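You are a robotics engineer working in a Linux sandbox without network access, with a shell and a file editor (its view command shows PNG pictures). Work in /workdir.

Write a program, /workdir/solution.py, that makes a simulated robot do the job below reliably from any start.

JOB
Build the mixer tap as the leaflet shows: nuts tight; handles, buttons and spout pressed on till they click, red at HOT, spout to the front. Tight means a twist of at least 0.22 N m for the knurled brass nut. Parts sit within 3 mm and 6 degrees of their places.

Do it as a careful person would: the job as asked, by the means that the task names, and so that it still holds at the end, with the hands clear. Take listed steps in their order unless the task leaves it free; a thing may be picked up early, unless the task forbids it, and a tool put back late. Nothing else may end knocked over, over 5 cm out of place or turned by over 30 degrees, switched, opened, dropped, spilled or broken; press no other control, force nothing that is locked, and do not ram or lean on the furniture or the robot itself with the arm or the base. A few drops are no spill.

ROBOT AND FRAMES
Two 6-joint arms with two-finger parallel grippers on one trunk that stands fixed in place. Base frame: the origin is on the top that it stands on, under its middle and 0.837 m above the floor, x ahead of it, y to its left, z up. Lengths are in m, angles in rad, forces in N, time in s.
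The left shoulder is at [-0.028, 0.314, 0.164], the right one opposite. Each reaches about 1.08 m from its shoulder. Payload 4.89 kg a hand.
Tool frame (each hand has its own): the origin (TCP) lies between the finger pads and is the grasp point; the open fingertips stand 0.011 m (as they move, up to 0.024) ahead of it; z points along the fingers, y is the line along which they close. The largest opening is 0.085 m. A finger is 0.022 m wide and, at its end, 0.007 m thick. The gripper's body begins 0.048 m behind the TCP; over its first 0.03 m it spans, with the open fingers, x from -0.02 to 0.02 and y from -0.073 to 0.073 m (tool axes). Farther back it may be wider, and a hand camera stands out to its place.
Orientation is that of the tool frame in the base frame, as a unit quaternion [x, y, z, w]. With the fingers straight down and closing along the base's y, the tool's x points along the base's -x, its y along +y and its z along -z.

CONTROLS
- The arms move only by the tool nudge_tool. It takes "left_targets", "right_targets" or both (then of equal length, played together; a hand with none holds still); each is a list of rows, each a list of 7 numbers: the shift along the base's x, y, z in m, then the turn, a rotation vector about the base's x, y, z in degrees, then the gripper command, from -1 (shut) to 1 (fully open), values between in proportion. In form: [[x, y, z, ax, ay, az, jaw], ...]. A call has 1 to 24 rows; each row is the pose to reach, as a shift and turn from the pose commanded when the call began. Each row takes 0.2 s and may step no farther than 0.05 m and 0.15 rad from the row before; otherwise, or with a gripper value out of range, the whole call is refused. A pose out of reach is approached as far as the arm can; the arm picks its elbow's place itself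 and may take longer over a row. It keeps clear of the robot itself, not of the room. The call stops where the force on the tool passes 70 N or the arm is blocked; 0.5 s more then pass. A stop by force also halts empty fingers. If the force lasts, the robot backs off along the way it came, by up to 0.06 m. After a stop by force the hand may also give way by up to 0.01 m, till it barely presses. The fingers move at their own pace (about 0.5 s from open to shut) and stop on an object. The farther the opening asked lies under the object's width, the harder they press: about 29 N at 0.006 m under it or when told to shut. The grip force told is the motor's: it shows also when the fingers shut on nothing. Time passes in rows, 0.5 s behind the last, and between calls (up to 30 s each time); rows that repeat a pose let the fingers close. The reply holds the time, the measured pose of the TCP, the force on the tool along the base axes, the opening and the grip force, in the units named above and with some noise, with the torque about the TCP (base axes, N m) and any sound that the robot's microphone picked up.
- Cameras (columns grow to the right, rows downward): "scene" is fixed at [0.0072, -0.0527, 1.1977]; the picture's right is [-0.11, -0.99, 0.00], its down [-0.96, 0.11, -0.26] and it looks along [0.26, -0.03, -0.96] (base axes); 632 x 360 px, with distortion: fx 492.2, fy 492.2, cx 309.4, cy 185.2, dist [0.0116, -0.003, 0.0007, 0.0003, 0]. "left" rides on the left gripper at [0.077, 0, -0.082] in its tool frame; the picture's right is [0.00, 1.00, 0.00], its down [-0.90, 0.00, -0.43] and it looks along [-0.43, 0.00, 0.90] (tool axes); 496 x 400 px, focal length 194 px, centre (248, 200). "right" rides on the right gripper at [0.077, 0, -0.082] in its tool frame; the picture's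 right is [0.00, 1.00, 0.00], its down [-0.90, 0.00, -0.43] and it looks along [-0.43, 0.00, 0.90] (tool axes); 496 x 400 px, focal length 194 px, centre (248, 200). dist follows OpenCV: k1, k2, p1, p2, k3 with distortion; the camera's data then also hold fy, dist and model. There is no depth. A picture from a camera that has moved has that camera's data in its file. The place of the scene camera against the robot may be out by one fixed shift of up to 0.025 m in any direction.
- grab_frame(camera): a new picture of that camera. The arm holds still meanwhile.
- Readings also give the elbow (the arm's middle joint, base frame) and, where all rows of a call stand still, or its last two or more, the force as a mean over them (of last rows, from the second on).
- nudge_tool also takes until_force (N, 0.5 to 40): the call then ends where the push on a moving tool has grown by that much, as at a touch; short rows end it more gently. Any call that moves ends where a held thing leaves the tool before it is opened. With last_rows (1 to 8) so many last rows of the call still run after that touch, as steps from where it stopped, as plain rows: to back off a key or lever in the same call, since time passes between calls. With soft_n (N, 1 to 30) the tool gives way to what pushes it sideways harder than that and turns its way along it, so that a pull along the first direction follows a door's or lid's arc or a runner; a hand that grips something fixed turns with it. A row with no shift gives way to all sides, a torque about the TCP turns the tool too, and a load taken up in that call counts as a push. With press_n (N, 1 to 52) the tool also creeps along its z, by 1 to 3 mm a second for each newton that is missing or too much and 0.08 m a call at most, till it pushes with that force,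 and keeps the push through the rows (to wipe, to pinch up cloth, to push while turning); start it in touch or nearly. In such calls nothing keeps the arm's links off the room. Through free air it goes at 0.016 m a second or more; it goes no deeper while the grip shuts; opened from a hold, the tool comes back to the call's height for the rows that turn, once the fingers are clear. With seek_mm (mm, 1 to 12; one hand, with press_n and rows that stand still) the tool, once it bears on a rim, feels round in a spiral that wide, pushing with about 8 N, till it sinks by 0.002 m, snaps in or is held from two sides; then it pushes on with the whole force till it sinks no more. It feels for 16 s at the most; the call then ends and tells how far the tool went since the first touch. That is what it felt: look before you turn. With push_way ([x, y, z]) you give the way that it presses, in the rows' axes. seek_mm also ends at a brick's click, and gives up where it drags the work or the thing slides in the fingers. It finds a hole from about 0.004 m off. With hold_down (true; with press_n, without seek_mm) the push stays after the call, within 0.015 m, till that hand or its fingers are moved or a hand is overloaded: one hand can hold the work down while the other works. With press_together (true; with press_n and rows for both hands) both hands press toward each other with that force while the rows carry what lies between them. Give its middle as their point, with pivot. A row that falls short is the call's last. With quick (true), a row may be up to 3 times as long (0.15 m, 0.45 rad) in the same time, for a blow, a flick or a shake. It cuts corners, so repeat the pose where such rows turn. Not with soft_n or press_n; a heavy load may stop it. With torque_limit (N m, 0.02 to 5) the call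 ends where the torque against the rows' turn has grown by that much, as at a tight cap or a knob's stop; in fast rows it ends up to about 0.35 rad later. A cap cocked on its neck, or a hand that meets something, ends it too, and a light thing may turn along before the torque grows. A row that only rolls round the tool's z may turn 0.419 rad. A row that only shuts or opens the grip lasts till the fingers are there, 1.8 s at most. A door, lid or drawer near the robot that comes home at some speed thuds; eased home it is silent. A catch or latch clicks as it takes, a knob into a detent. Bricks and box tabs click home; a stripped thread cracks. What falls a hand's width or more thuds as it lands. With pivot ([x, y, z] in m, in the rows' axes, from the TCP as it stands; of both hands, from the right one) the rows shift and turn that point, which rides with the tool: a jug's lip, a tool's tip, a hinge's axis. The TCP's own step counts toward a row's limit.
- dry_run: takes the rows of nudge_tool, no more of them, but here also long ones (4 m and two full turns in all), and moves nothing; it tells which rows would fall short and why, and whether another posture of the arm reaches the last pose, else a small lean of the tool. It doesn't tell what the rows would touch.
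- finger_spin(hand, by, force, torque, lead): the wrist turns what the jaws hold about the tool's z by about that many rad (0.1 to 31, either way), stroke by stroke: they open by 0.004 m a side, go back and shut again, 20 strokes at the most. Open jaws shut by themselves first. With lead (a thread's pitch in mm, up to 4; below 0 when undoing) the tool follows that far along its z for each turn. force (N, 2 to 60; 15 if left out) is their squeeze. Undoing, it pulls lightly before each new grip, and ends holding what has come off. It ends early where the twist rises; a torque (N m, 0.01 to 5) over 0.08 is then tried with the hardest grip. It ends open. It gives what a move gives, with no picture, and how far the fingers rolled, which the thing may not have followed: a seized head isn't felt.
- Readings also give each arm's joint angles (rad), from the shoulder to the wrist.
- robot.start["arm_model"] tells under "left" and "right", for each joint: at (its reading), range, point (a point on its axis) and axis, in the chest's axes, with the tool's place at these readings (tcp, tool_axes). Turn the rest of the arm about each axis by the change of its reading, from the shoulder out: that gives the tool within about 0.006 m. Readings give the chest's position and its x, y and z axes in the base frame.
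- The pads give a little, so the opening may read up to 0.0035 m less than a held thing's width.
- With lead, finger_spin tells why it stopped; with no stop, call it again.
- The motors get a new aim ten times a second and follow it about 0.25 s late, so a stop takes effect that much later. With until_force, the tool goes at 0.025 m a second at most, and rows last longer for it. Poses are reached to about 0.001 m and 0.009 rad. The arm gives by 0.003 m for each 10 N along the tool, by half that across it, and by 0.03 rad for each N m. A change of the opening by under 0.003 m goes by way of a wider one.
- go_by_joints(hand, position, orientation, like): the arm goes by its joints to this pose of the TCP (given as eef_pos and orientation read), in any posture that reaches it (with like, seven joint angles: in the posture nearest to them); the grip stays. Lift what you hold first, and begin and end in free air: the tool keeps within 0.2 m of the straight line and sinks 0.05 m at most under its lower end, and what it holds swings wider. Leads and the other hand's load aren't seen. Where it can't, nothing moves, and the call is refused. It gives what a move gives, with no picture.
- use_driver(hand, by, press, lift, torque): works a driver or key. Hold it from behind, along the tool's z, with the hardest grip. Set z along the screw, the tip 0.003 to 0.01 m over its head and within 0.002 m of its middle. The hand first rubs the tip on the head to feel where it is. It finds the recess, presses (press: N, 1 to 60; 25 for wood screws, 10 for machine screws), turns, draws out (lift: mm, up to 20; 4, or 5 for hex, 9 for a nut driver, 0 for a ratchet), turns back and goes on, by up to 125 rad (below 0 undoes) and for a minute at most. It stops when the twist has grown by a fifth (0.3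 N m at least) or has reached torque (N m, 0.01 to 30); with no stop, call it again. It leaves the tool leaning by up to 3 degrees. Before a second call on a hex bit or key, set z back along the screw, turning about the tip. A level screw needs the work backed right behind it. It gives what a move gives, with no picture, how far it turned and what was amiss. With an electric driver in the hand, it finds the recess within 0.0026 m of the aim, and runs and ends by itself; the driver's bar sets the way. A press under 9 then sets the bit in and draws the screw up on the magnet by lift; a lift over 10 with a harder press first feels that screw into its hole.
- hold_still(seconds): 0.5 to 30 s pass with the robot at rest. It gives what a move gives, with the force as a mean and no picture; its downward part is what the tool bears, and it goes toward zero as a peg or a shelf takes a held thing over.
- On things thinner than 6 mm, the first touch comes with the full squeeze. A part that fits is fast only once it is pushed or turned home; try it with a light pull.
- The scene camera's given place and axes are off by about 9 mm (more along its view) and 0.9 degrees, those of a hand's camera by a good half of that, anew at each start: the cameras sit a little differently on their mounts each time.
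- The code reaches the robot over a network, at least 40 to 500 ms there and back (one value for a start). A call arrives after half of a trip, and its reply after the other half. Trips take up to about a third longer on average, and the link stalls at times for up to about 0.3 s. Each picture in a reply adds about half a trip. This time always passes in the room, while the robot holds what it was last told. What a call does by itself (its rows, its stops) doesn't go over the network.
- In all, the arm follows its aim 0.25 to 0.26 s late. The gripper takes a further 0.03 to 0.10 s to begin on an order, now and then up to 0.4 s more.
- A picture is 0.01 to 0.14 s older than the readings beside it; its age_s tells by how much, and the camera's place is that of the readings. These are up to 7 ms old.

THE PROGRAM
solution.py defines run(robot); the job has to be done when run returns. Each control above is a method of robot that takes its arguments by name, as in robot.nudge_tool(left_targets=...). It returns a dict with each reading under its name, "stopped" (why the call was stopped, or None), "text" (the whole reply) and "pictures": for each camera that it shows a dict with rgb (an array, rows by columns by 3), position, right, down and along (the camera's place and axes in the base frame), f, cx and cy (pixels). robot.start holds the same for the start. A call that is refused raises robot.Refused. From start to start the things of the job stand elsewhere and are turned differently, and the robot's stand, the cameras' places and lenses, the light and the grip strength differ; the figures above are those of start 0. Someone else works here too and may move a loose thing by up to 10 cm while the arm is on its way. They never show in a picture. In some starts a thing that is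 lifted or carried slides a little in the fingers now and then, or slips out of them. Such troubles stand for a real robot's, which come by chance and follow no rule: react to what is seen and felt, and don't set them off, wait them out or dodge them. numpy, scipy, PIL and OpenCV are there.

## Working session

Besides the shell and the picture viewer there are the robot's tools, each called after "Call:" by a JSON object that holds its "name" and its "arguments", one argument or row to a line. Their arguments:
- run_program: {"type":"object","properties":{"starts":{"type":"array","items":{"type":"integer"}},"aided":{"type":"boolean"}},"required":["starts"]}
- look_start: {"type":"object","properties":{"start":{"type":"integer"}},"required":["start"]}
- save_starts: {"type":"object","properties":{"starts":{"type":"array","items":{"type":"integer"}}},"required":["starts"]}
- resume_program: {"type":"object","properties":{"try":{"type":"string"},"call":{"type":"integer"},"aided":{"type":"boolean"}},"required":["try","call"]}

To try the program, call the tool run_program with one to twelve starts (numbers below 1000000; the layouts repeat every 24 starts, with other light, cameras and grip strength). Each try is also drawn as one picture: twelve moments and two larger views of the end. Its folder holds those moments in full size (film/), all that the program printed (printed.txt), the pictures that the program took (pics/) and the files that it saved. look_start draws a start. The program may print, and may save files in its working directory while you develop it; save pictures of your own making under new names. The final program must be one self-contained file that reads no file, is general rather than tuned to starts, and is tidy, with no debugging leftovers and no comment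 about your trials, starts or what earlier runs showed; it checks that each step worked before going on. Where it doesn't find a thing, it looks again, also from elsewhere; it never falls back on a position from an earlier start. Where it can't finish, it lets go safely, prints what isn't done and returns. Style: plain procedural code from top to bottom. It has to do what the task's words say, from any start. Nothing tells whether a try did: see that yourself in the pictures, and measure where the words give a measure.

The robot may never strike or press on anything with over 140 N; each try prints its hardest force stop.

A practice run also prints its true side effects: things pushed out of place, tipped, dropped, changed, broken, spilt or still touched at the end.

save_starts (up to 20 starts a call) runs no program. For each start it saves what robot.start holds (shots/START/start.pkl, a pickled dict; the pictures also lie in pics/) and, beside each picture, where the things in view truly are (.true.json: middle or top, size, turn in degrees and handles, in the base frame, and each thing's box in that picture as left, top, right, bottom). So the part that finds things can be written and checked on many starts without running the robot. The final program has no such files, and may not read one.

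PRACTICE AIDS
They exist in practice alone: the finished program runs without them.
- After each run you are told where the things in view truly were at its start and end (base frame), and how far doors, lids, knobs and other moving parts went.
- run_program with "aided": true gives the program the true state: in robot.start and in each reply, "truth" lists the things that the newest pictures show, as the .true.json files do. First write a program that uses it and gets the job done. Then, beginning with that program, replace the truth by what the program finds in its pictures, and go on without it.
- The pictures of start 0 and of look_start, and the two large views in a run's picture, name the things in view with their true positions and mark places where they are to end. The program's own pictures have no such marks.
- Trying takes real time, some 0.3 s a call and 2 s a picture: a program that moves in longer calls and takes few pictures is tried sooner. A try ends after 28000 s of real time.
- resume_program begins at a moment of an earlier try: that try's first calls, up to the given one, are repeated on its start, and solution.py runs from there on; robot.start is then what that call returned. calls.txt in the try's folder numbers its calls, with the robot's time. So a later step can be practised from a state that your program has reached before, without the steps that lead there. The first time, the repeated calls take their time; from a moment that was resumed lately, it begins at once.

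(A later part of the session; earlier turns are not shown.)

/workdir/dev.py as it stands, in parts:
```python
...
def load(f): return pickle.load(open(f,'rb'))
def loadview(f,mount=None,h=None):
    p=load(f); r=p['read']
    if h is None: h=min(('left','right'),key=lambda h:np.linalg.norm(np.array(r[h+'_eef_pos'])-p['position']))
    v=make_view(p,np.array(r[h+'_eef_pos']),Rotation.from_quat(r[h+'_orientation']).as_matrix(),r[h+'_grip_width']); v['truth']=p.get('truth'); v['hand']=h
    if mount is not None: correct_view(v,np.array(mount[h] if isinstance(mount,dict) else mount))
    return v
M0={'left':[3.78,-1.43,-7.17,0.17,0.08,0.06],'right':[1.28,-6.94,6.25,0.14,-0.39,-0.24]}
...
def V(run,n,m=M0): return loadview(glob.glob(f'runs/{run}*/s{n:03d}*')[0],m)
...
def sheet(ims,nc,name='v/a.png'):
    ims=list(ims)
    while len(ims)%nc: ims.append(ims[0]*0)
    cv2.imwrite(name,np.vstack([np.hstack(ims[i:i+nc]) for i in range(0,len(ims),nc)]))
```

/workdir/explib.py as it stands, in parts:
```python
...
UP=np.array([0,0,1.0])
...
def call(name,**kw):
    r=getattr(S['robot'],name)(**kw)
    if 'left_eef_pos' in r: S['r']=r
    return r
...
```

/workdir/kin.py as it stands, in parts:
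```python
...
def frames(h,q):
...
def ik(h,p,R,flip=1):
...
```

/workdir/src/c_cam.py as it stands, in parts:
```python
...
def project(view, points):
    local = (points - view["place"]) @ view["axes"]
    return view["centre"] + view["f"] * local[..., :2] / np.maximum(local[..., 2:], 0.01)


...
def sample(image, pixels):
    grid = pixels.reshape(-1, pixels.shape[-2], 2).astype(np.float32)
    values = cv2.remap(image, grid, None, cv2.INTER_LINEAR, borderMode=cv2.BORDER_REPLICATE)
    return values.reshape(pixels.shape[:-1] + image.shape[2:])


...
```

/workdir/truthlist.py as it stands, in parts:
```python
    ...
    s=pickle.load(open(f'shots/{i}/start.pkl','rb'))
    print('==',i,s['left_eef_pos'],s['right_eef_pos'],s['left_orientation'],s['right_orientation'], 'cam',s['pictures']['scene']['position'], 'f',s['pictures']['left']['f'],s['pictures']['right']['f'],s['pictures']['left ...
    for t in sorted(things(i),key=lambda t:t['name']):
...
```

View /workdir/v/a.png

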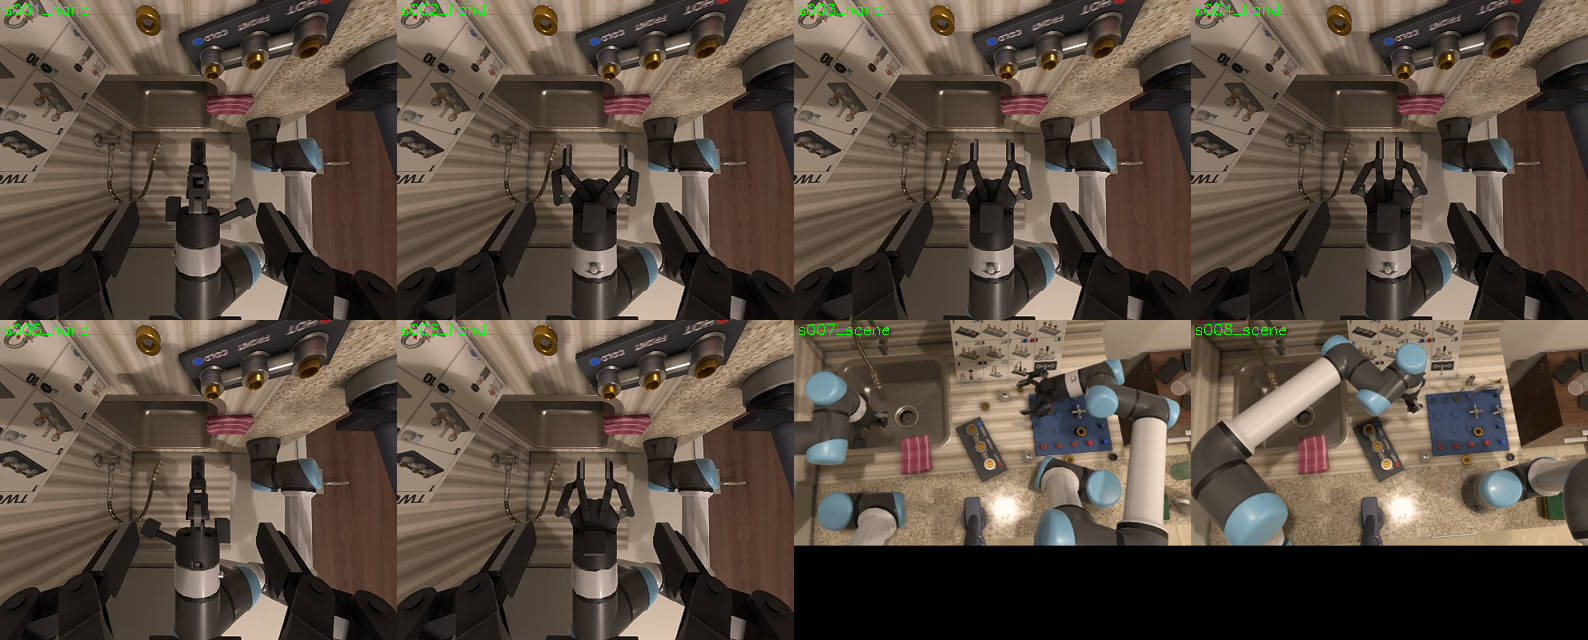

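```bash
cd /workdir && cat > t1.py <<'E'
from dev import *
ims=[]
for n,ax,off in [(1,0,0),(5,0,0),(2,1,0),(3,1,0),(4,1,0),(6,1,0.08)]:
    f=glob.glob(f'runs/024_start0/s{n:03d}*')[0]; v=loadview(f,M0,'right'); r=load(f)['read']
    p=np.array(r['left_eef_pos']); R=Rotation.from_quat(r['left_orientation']).as_matrix()
    a=np.arange(-120,120,0.5)*MM; z=np.arange(30,-220,-0.5)*MM
    P=p+a[None,:,None]*R[:,ax]+z[:,None,None]*R[:,2]+off*R[:,0]
    im=sample(v['rgb'],project(v,P))[...,::-1]; im=(255*(im/255.)**0.5).astype(np.uint8).copy()
    for t in range(-120,120,20): cv2.line(im,((t+120)*2,0),((t+120)*2,500),(0,160,0) if t else (0,0,255),1); cv2.putText(im,str(t),((t+120)*2+1,495),0,0.35,(0,255,255))
    for t in range(20,-220,-20): cv2.line(im,(0,(30-t)*2),(480,(30-t)*2),(0,160,0) if t else (0,0,255),1); cv2.putText(im,str(t),(0,(30-t)*2-2),0,0.35,(0,255,255))
    ims.append(im)
sheet(ims,3)
import re,collections
P=load('runs/024_start0/probes.pk')
c=collections.Counter((p['h'],re.sub(r'-?\d+\.?\d*','N',p['text'])[:150]) for p in P)
for k,n in c.most_common(25): print(n,k)
E
python3 t1.py; head -8 runs/024_start0/calls.txt | tr '\n' ';'
```

```text
170 ('right', 'every row is in reach')
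136 ('left', 'every row is in reach')
32 ('right', "right hand would fall short: row N (row N: the arm would meet the robot's body; short by N m and N rad; no clear posture reaches the last pose from he")
22 ('right', "right hand would fall short: row N, N (row N: the arm would meet the robot's body; short by N m and N rad; no clear posture reaches the last pose from")
13 ('right', "right hand would fall short: row N, N, N, N (row N: the arm would meet the robot's body; short by N m and N rad; no clear posture reaches the last pos")
10 ('right', 'right hand would fall short: row N (row N: joint N at its end (N is at the shoulder); short by N m and N rad; another posture of the arm reaches the l')
8 ('right', 'right hand would fall short: row N, N (row N: joint N at its end (N is at the shoulder); short by N m and N rad; another posture of the arm reaches th')
8 ('right', 'right hand would fall short: row N, N, N (row N: joint N at its end (N is at the shoulder); short by N m and N rad; another posture of the arm reaches')
8 ('left', "left hand would fall short: row N (row N: the arm would meet the robot's body; short by N m and N rad; no clear posture reaches the last pose from her")
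8 ('left', 'left hand would fall short: row N, N (row N: the arm would meet the other arm; short by N m and N rad; no clear posture reaches the last pose from her')
8 ('left', 'left hand would fall short: row N (row N: the arm would meet the other arm; short by N m and N rad; no clear posture reaches the last pose from here; ')
7 ('right', "right hand would fall short: row N, N, N (row N: the arm would meet the robot's body; short by N m and N rad; no clear posture reaches the last pose f")
7 ('left', "left hand would fall short: row N, N (row N: the arm would meet the robot's body; short by N m and N rad; no clear posture reaches the last pose from ")
6 ('right', "right hand would fall short: row N, N, N, N, N (row N: the arm would meet the robot's body; short by N m and N rad; no clear posture reaches the last ")
3 ('right', "right hand would fall short: row N, N, N, N, N, N (row N: the arm would meet the robot's body; short by N m and N rad; no clear posture reaches the la")
2 ('right', "right hand would fall short: row N (row N: the arm would meet the robot's body; short by N m and N rad; another posture of the arm reaches the last po")
2 ('right', 'right hand would fall short: row N, N, N, N (row N: joint N at its end (N is at the shoulder); short by N m and N rad; another posture of the arm reac')
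2 ('right', 'right hand would fall short: row N, N, N (row N: the arm would meet the other arm; short by N m and N rad; no clear posture reaches the last pose from')
2 ('right', 'right hand would fall short: row N (row N: the arm would meet the other arm; short by N m and N rad; no clear posture reaches the last pose from here;')
2 ('left', 'left hand would fall short: row N, N, N (row N: the arm would meet the other arm; short by N m and N rad; no clear posture reaches the last pose from ')
1 ('right', 'right hand would fall short: row N, N, N, N (row N: joint N at its end (N is at the shoulder); short by N m and N rad; no clear posture reaches the la')
1 ('right', 'right hand would fall short: row N, N (row N: the arm would meet the other arm; short by N m and N rad; no clear posture reaches the last pose from he')
1 ('right', 'right hand would fall short: row N, N, N (row N: joint N at its end (N is at the shoulder); short by N m and N rad; no clear posture reaches the last ')
1 ('left', "left hand would fall short: row N, N, N (row N: the arm would meet the robot's body; short by N m and N rad; no clear posture reaches the last pose fr")
1 1.6 s nudge_tool;2 3.1 s nudge_tool;3 6.1 s nudge_tool;4 8.5 s nudge_tool;5 10.9 s nudge_tool;6 11.7 s nudge_tool;7 12.9 s nudge_tool;8 13.0 s grab_frame;
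```

View /workdir/v/a.png

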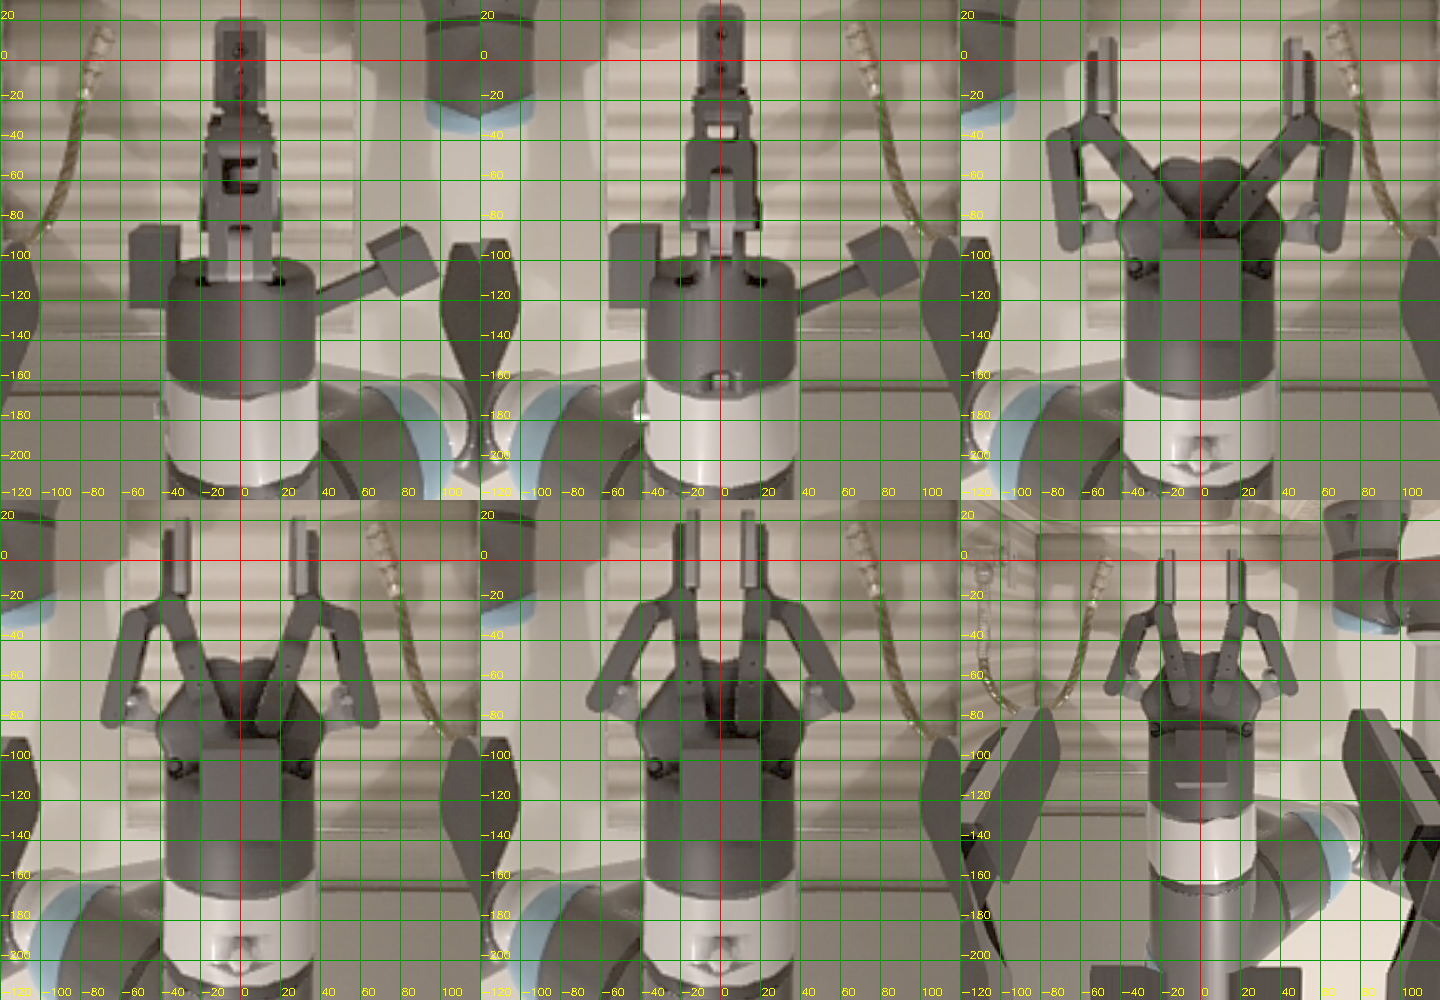

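```bash
cd /workdir
grep -v dry_run runs/024_start0/calls.txt | tr '\n' ';'; echo; cat > t2.py <<'E'
from dev import *
import re,collections
from kin import frames
P=load('runs/024_start0/probes.pk')
np.set_printoptions(precision=2)
for p in P:
    if 'at its end' in p['text']:
        r=int(re.search(r'\(row (\d+)',p['text'])[1]); print(re.search(r'joint \d',p['text'])[0],p['Q'][r-2],p['Q'][r-1]) if np.random.rand()<0.3 else 0
print([p['text'] for p in P if 'body' in p['text']][:3])
print(P[0]['q0'],P[0]['other'],P[-1]['q0'],P[-1]['other'])
s=load('shots/0/start.pkl'); print(s['arm_model']['right']['range'],s['arm_model']['left']['range'])
E
python3 t2.py
```

```text
1 1.6 s nudge_tool;2 3.1 s nudge_tool;3 6.1 s nudge_tool;4 8.5 s nudge_tool;5 10.9 s nudge_tool;6 11.7 s nudge_tool;7 12.9 s nudge_tool;8 13.0 s grab_frame;9 16.3 s nudge_tool;10 17.5 s nudge_tool;11 17.6 s grab_frame;12 18.4 s nudge_tool;13 20.0 s nudge_tool;14 20.1 s grab_frame;15 21.0 s nudge_tool;16 22.4 s nudge_tool;17 22.5 s grab_frame;18 25.8 s nudge_tool;19 26.9 s nudge_tool;20 27.1 s grab_frame;21 31.1 s nudge_tool;22 35.9 s nudge_tool;23 37.3 s nudge_tool;24 37.4 s grab_frame;25 40.7 s nudge_tool;26 42.9 s nudge_tool;27 43.0 s grab_frame;28 45.4 s nudge_tool;29 49.0 s nudge_tool;30 50.4 s nudge_tool;31 51.8 s nudge_tool;322 84.1 s nudge_tool;323 85.4 s nudge_tool;324 90.1 s nudge_tool;325 93.4 s nudge_tool;326 96.4 s nudge_tool;327 96.5 s grab_frame;
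joint 6 [-0.92 -0.41  0.    2.47  1.79  1.73  2.41] [-0.97 -0.42  0.    2.51  1.79  1.75  2.63]
joint 6 [ 0.13 -0.55  0.    2.49  1.66  1.5  -2.41] [ 0.18 -0.57  0.    2.53  1.65  1.49 -2.65]
joint 6 [-1.68 -0.95  0.    2.32  1.37  1.57  1.66] [-1.84 -1.03  0.    2.35  1.32  1.57  1.86]
joint 6 [-0.94 -0.28  0.    2.69  2.41  1.57  2.47] [-0.99 -0.28  0.    2.74  2.46  1.57  2.7 ]
joint 6 [-1.37 -0.53  0.    2.28  1.55  1.78  1.95] [-1.47 -0.56  0.    2.3   1.53  1.81  2.14]
joint 6 [ 0.35  0.3   0.    1.98  1.68  1.28 -2.31] [ 0.42  0.36  0.    1.97  1.67  1.25 -2.54]
joint 6 [ 0.79  0.35  0.    2.04  2.14  1.06 -1.88] [ 0.89  0.41  0.    2.03  2.17  1.02 -2.05]
joint 6 [ 0.65  0.26  0.    1.83  1.53  1.36 -2.14] [ 0.76  0.32  0.    1.8   1.5   1.33 -2.37]
joint 6 [ 0.6   0.11  0.    2.12  2.02  1.33 -2.12] [ 0.69  0.15  0.    2.13  2.04  1.31 -2.31]
joint 6 [ 0.62  0.24  0.    1.85  2.09  1.57 -2.02] [ 0.73  0.3   0.    1.83  2.13  1.57 -2.24]
joint 6 [ 0.23 -0.14  0.    2.06  1.42  1.29 -2.46] [ 0.29 -0.13  0.    2.05  1.39  1.27 -2.68]
joint 6 [ 0.36  0.13  0.    2.23  1.76  1.31 -2.34] [ 0.44  0.18  0.    2.25  1.75  1.28 -2.57]
joint 6 [ 0.43  0.15  0.    2.02  1.72  1.32 -2.24] [ 0.51  0.19  0.    2.02  1.72  1.29 -2.46]
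["right hand would fall short: row 11, 12 (row 11: the arm would meet the robot's body; short by 0.007 m and 0.035 rad; no clear posture reaches the last pose from here; it does with the tool turned by [-0.262, 0.035, 0.0] rad about the base axes)", "right hand would fall short: row 11, 12 (row 11: the arm would meet the robot's body; short by 0.009 m and 0.0 rad; no clear posture reaches the last pose from here; it does with the tool turned by [-0.227, 0.122, 0.0] rad about the base axes)", "right hand would fall short: row 11, 12 (row 11: the arm would meet the robot's body; short by 0.009 m and 0.035 rad; no clear posture reaches the last pose from here; it does with the tool turned by [-0.105, 0.175, -0.157] rad about the base axes)"]
[-0.37 -0.31  0.    2.08  1.77  1.57 -0.02] [ 0.06 -0.6   0.    2.1   1.5   1.57  0.06] [ 0.87  0.34  0.    1.41  1.75  1.57 -0.18] [-2.94  0.1   0.    1.41  1.5   1.57 -0.01]
[[-2.96706, 2.96706], [-1.65806, 1.95477], [0.0, 0.0], [0.03491, 2.86234], [-1.15192, 4.76475], [-2.96706, 2.96706], [-3.05433, 3.05433]] [[-2.96706, 2.96706], [-1.65806, 1.95477], [0.0, 0.0], [0.03491, 2.86234], [-1.15192, 4.76475], [-2.96706, 2.96706], [-3.05433, 3.05433]]
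```

```bash
cd /workdir && cat > t2.py <<'E'
import numpy as np,pickle,glob
from kin import *
np.set_printoptions(precision=3,suppress=True,linewidth=200)
def down(yaw=0, pitch=0):
    return (Rot.from_euler('z',yaw,degrees=True)*Rot.from_euler('y',-pitch,degrees=True)*Rot.from_quat([0,1,0,0])).as_matrix()
q0=ik('right',[0.46,-0.5,0.33],down(-20)); q1=np.array([-1.0,0.0,0,1.5,1.5,1.571,0])
for t in (0,0.3,0.5,1):
    f=frames('right',q0+(q1-q0)*t); print(t,{k:f[k] for k in('e2','w1','w2','w3','tcp')})
for i in range(24):
    s=pickle.load(open(f'shots/{i}/start.pkl','rb'))
    print(i,np.array(s['left_eef_pos']),np.array(s['left_joint angles']),np.array(s['right_eef_pos']),np.array(s['right_joint angles']))
E
python3 t2.py
```

```text
0 {'e2': array([-0.028, -0.36 ,  0.575]), 'w1': array([ 0.309, -0.559,  0.572]), 'w2': array([ 0.374, -0.449,  0.572]), 'w3': array([ 0.46 , -0.5  ,  0.572]), 'tcp': array([ 0.46, -0.5 ,  0.33])}
0.3 {'e2': array([ 0.006, -0.368,  0.582]), 'w1': array([ 0.312, -0.612,  0.588]), 'w2': array([ 0.391, -0.513,  0.588]), 'w3': array([ 0.47 , -0.575,  0.588]), 'tcp': array([ 0.47 , -0.575,  0.346])}
0.5 {'e2': array([ 0.026, -0.378,  0.586]), 'w1': array([ 0.308, -0.649,  0.598]), 'w2': array([ 0.397, -0.558,  0.598]), 'w3': array([ 0.469, -0.627,  0.598]), 'tcp': array([ 0.469, -0.627,  0.356])}
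1 {'e2': array([ 0.066, -0.416,  0.589]), 'w1': array([ 0.277, -0.745,  0.617]), 'w2': array([ 0.384, -0.677,  0.617]), 'w3': array([ 0.438, -0.761,  0.617]), 'tcp': array([ 0.438, -0.761,  0.375])}
0 [ 0.466 -0.092  0.309] [0.693 0.354 0.    1.246 1.6   1.571 0.693] [ 0.207 -0.92   0.261] [-1.545  0.051  0.     1.738  1.789  1.571 -1.545]
1 [ 0.474 -0.02   0.297] [0.592 0.236 0.    1.435 1.67  1.571 0.592] [ 0.207 -0.92   0.275] [-1.545  0.044  0.     1.712  1.754  1.571 -1.545]
2 [ 0.561 -0.023  0.308] [0.522 0.393 0.    1.196 1.588 1.571 0.522] [ 0.207 -0.916  0.3  ] [-1.543  0.026  0.     1.665  1.689  1.571 -1.543]
3 [ 0.473 -0.045  0.288] [0.628 0.279 0.    1.4   1.679 1.571 0.628] [ 0.208 -0.913  0.313] [-1.543  0.016  0.     1.642  1.658  1.571 -1.543]
4 [ 0.47  -0.063  0.252] [0.654 0.323 0.    1.436 1.758 1.571 0.653] [ 0.208 -0.914  0.336] [-1.543  0.014  0.     1.587  1.599  1.571 -1.543]
5 [ 0.386 -0.042  0.302] [0.717 0.141 0.    1.534 1.674 1.571 0.717] [ 0.288 -0.765  0.335] [-1.316 -0.237  0.     1.808  1.567  1.573 -1.314]
6 [ 0.384 -0.061  0.285] [0.745 0.178 0.    1.536 1.716 1.571 0.744] [ 0.157 -0.798  0.328] [-1.67  -0.298  0.     1.869  1.571  1.571 -1.67 ]
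7 [ 0.474 -0.019  0.258] [0.59  0.248 0.    1.517 1.765 1.571 0.59 ] [ 0.371 -0.421  0.349] [-0.447 -0.508  0.     1.937  1.428  1.571 -0.447]
8 [0.56  0.031 0.229] [0.447 0.332 0.    1.484 1.815 1.571 0.447] [ 0.325 -0.763  0.273] [-1.227 -0.175  0.     1.918  1.745  1.571 -1.227]
9 [ 0.474 -0.021  0.254] [0.593 0.251 0.    1.522 1.775 1.571 0.593] [ 0.136 -0.784  0.299] [-1.733 -0.347  0.     1.976  1.63   1.573 -1.735]
10 [ 0.475 -0.005  0.255] [0.569 0.225 0.    1.557 1.78  1.571 0.569] [ 0.307 -0.769  0.26 ] [-1.274 -0.185  0.     1.96   1.777  1.571 -1.274]
11 [ 0.472 -0.053  0.277] [0.639 0.297 0.    1.405 1.702 1.571 0.639] [ 0.292 -0.767  0.293] [-1.309 -0.222  0.     1.904  1.681  1.571 -1.309]
12 [ 0.466 -0.09   0.253] [0.691 0.365 0.    1.375 1.74  1.571 0.691] [ 0.173 -0.814  0.338] [-1.623 -0.25   0.     1.81   1.562  1.571 -1.623]
13 [ 0.472 -0.053  0.279] [0.639 0.295 0.    1.401 1.696 1.571 0.639] [ 0.173 -0.814  0.317] [-1.625 -0.25   0.     1.864  1.614  1.571 -1.625]
14 [ 0.474 -0.031  0.279] [0.607 0.26  0.    1.45  1.709 1.571 0.607] [ 0.207 -0.919  0.338] [-1.545  0.026  0.     1.567  1.593  1.571 -1.545]
15 [ 0.386 -0.044  0.3  ] [0.719 0.143 0.    1.534 1.679 1.571 0.719] [ 0.207 -0.921  0.321] [-1.545  0.031  0.     1.606  1.637  1.571 -1.545]
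16 [ 0.384 -0.059  0.316] [0.742 0.169 0.    1.466 1.634 1.571 0.742] [ 0.309 -0.781  0.284] [-1.278 -0.166  0.     1.883  1.717  1.571 -1.278]
17 [ 0.474 -0.013  0.279] [0.579 0.227 0.    1.489 1.717 1.571 0.579] [ 0.207 -0.92   0.332] [-1.545  0.03   0.     1.58   1.609  1.571 -1.545]
18 [ 0.56  -0.037  0.317] [0.541 0.415 0.    1.138 1.555 1.571 0.541] [ 0.207 -0.919  0.296] [-1.545  0.033  0.     1.667  1.7    1.571 -1.545]
19 [ 0.474 -0.013  0.277] [0.581 0.229 0.    1.492 1.721 1.571 0.581] [ 0.207 -0.922  0.346] [-1.545  0.031  0.     1.541  1.573  1.571 -1.545]
20 [ 0.471 -0.058  0.229] [0.646 0.325 0.    1.494 1.819 1.571 0.646] [ 0.208 -0.914  0.278] [-1.543  0.03   0.     1.717  1.747  1.571 -1.543]
21 [ 0.388 -0.008  0.335] [0.665 0.072 0.    1.527 1.599 1.571 0.665] [ 0.298 -0.772  0.308] [-1.297 -0.209  0.     1.855  1.648  1.571 -1.297]
22 [ 0.475 -0.016  0.295] [0.585 0.229 0.    1.447 1.676 1.571 0.585] [ 0.145 -0.78   0.286] [-1.707 -0.351  0.     2.012  1.665  1.571 -1.707]
23 [ 0.384 -0.061  0.335] [0.745 0.171 0.    1.414 1.585 1.571 0.745] [ 0.207 -0.921  0.326] [-1.545  0.031  0.     1.593  1.625  1.571 -1.545]
```

```bash
cd /workdir && cat > t3.py <<'E'
import pickle,numpy as np,cv2
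L=pickle.load(open('layouts.pkl','rb'))
col={'bell':(160,160,160),'black':(0,0,0),'blue b':(255,0,0),'coil':(0,160,0),'cross':(200,0,200),'knur':(0,200,255),'orange':(0,120,255),'red':(0,0,255),'riser':(255,200,0),'valve':(0,120,160),'swan':(200,200,0)}
ims=[]
S=330
for i in range(24):
    im=np.full((250,330,3),255,np.uint8)
    P=lambda x,y:(int((0.25-y)*S),int((0.72-x)*S))
    cv2.circle(im,P(0.06,-0.42),int(0.075*S),(0,0,0),1); cv2.circle(im,P(0.0,0),int(0.06*S),(0,0,0),1)
    for t in L[i]:
        x,y,z=t['centre']; n=t['name']; c=[v for k,v in col.items() if n.startswith(k)]
        if c and 'board' not in n and n!='swan neck': cv2.circle(im,P(x,y),max(2,int(t['size'][0]/2*S)),c[0],-1 if t['tilt']==0 else 2)
        else:
            a=np.radians(t['yaw'] if t['yaw'] is not None else 0); u=np.array([np.cos(a),np.sin(a)])*t['size'][0]/2; w=np.array([-np.sin(a),np.cos(a)])*t['size'][1]/2
            cv2.polylines(im,[np.array([P(*(np.array([x,y])+s*u+r*w)) for s,r in((1,1),(1,-1),(-1,-1),(-1,1))])],True,(100,100,100),1)
            if n=='mixer body': cv2.circle(im,P(*(np.array([x,y])-u*0.7-w*0.7)),3,(0,0,255),-1)
            else: cv2.putText(im,n[:5],P(x,y),0,0.3,(90,90,90))
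    cv2.putText(im,str(i),(3,15),0,0.6,(0,0,0),2); cv2.rectangle(im,(0,0),(329,249),(0,0,0)); ims.append(im)
cv2.imwrite('v/a.png',np.vstack([np.hstack(ims[i:i+5]+[ims[0]*0]*(5-len(ims[i:i+5]))) for i in range(0,24,5)]))
for t in L[0]+L[3]:
    if not any(t['name'].startswith(k) for k in col) or 'board' in t['name'] or 'swan' in t['name']: print(t)
E
python3 t3.py
```

```text
{'name': 'mixer body', 'centre': [0.263, -0.043, 0.028], 'size': [0.24, 0.11, 0.056], 'yaw': 22.0, 'tilt': 0, 'foot_top_z': [0.0, 0.056]}
{'name': 'mixer body', 'centre': [0.344, -0.124, 0.028], 'size': [0.24, 0.11, 0.056], 'yaw': 93.0, 'tilt': 0, 'foot_top_z': [0.0, 0.056]}
```

View /workdir/v/a.png

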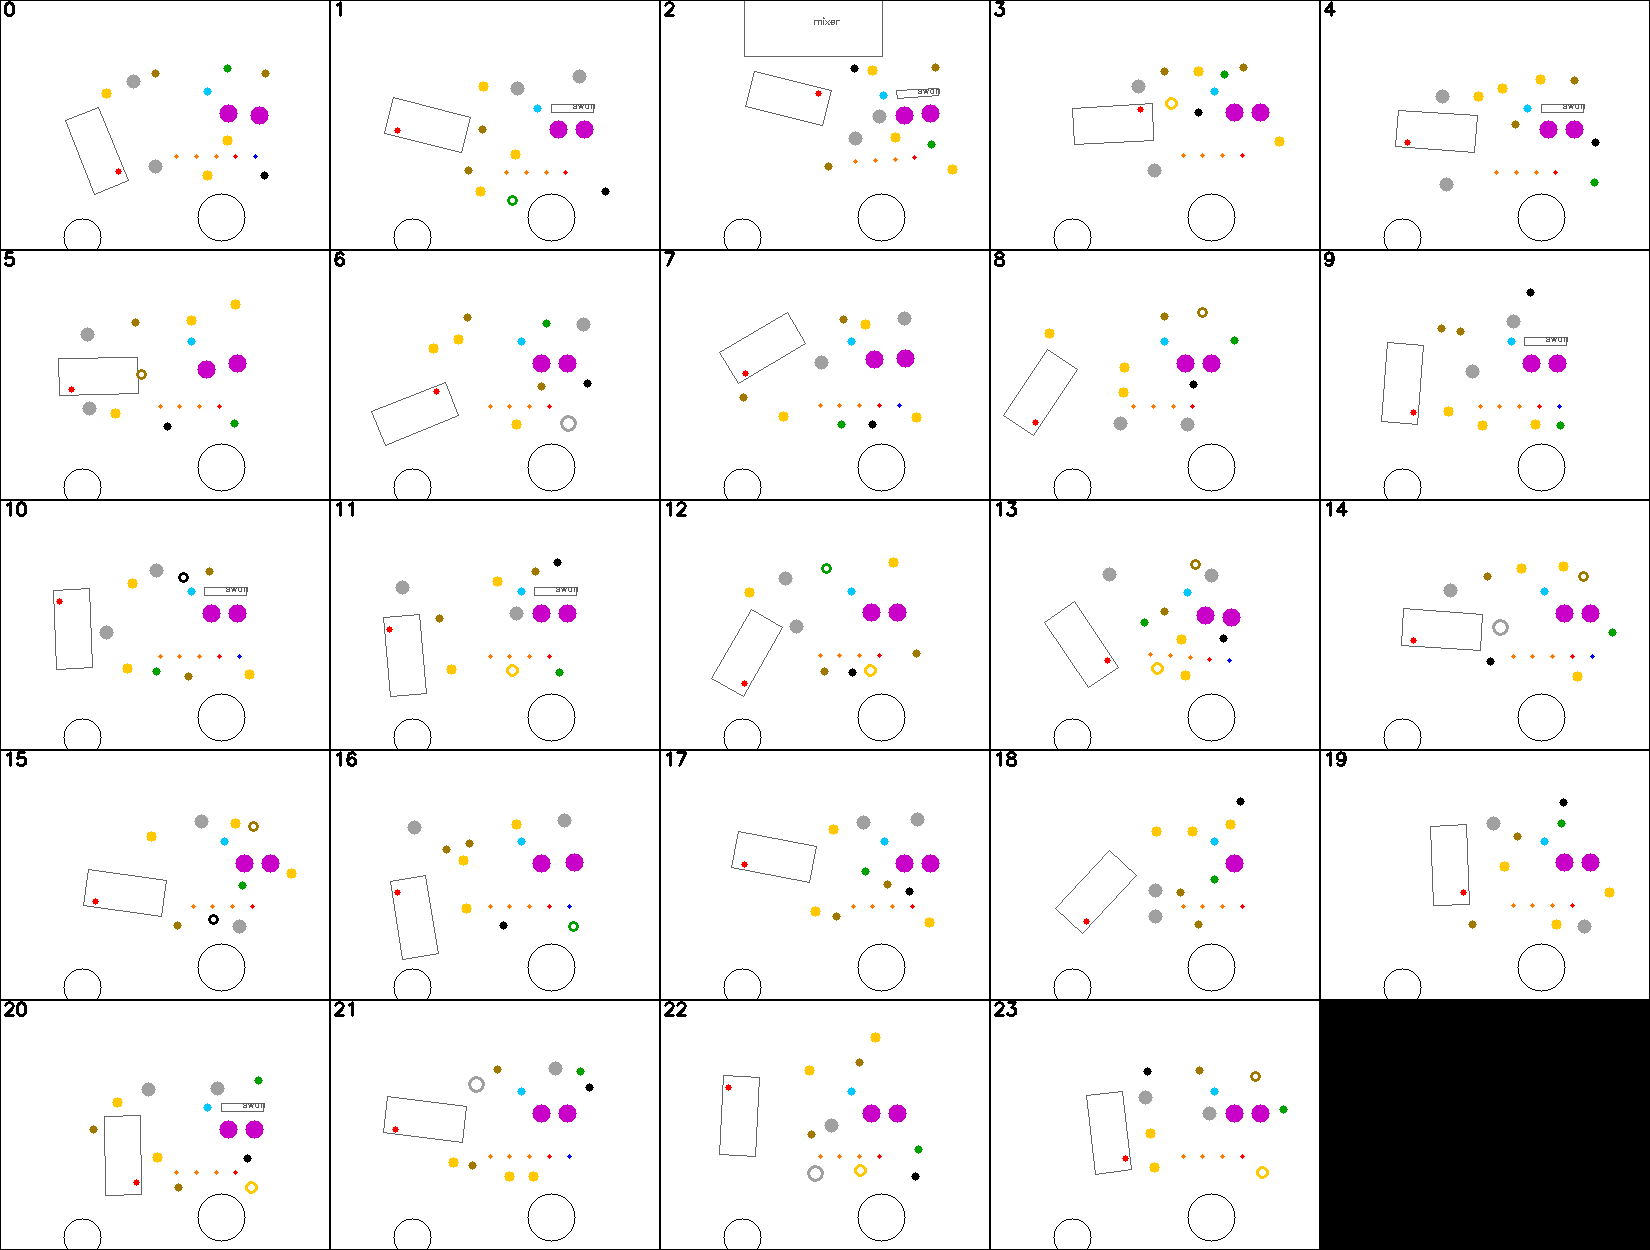

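```bash
cd /workdir
cat > t1.py <<'E'
from dev import *
def rect(v,x0,x1,y0,y1,z,s=0.6):
    x=np.arange(x1,x0,-s*MM); y=np.arange(y1,y0,-s*MM)
    P=np.stack(np.broadcast_arrays(x[:,None],y[None,:],z),-1)
    im=sample(v['rgb'],project(v,P))[...,::-1]; im=(255*(im/255.)**0.6).astype(np.uint8).copy()
    for t in np.arange(np.ceil(x0*20)/20,x1,0.05): cv2.putText(im,'%.2f-'%t,(0,int((x1-t)/s/MM)+4),0,0.4,(0,255,255))
    for t in np.arange(np.ceil(y0*20)/20,y1,0.05): cv2.putText(im,'|%.2f'%t,(int((y1-t)/s/MM)-2,12),0,0.4,(0,255,255))
    return im
a=rect(V('009_start0',1),0.19,0.51,-0.58,-0.23,0.01); b=rect(V('009_start0',8),0.19,0.51,-0.58,-0.23,0.01)
def side(v,c,d,w,z0,z1,s=0.3):
    a=np.arange(-w,w,s*MM); z=np.arange(z1,z0,-s*MM)
    P=np.array([*c,0])+a[None,:,None]*np.array([*d,0])+z[:,None,None]*UP
    im=sample(v['rgb'],project(v,P))[...,::-1]; im=(255*(im/255.)**0.6).astype(np.uint8).copy()
    for t in np.arange(0,z1,0.01): cv2.putText(im,'%d-'%(t*1000+.5),(0,int((z1-t)/s/MM)+4),0,0.35,(0,255,255))
    for t in np.arange(-w,w,0.02): cv2.putText(im,'|%d'%round(t*1000),(int((t+w)/s/MM)-2,12),0,0.35,(0,255,255))
    return im
c=side(V('010_start0',10),[0.442,-0.47],[0,-1],0.1,-0.01,0.15)[:a.shape[0]]
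c=cv2.copyMakeBorder(c,0,a.shape[0]-c.shape[0],0,0,0)
cv2.imwrite('v/a.png',np.hstack([a,b,c]))
E
python3 t1.py
```

```text
(no output)
```

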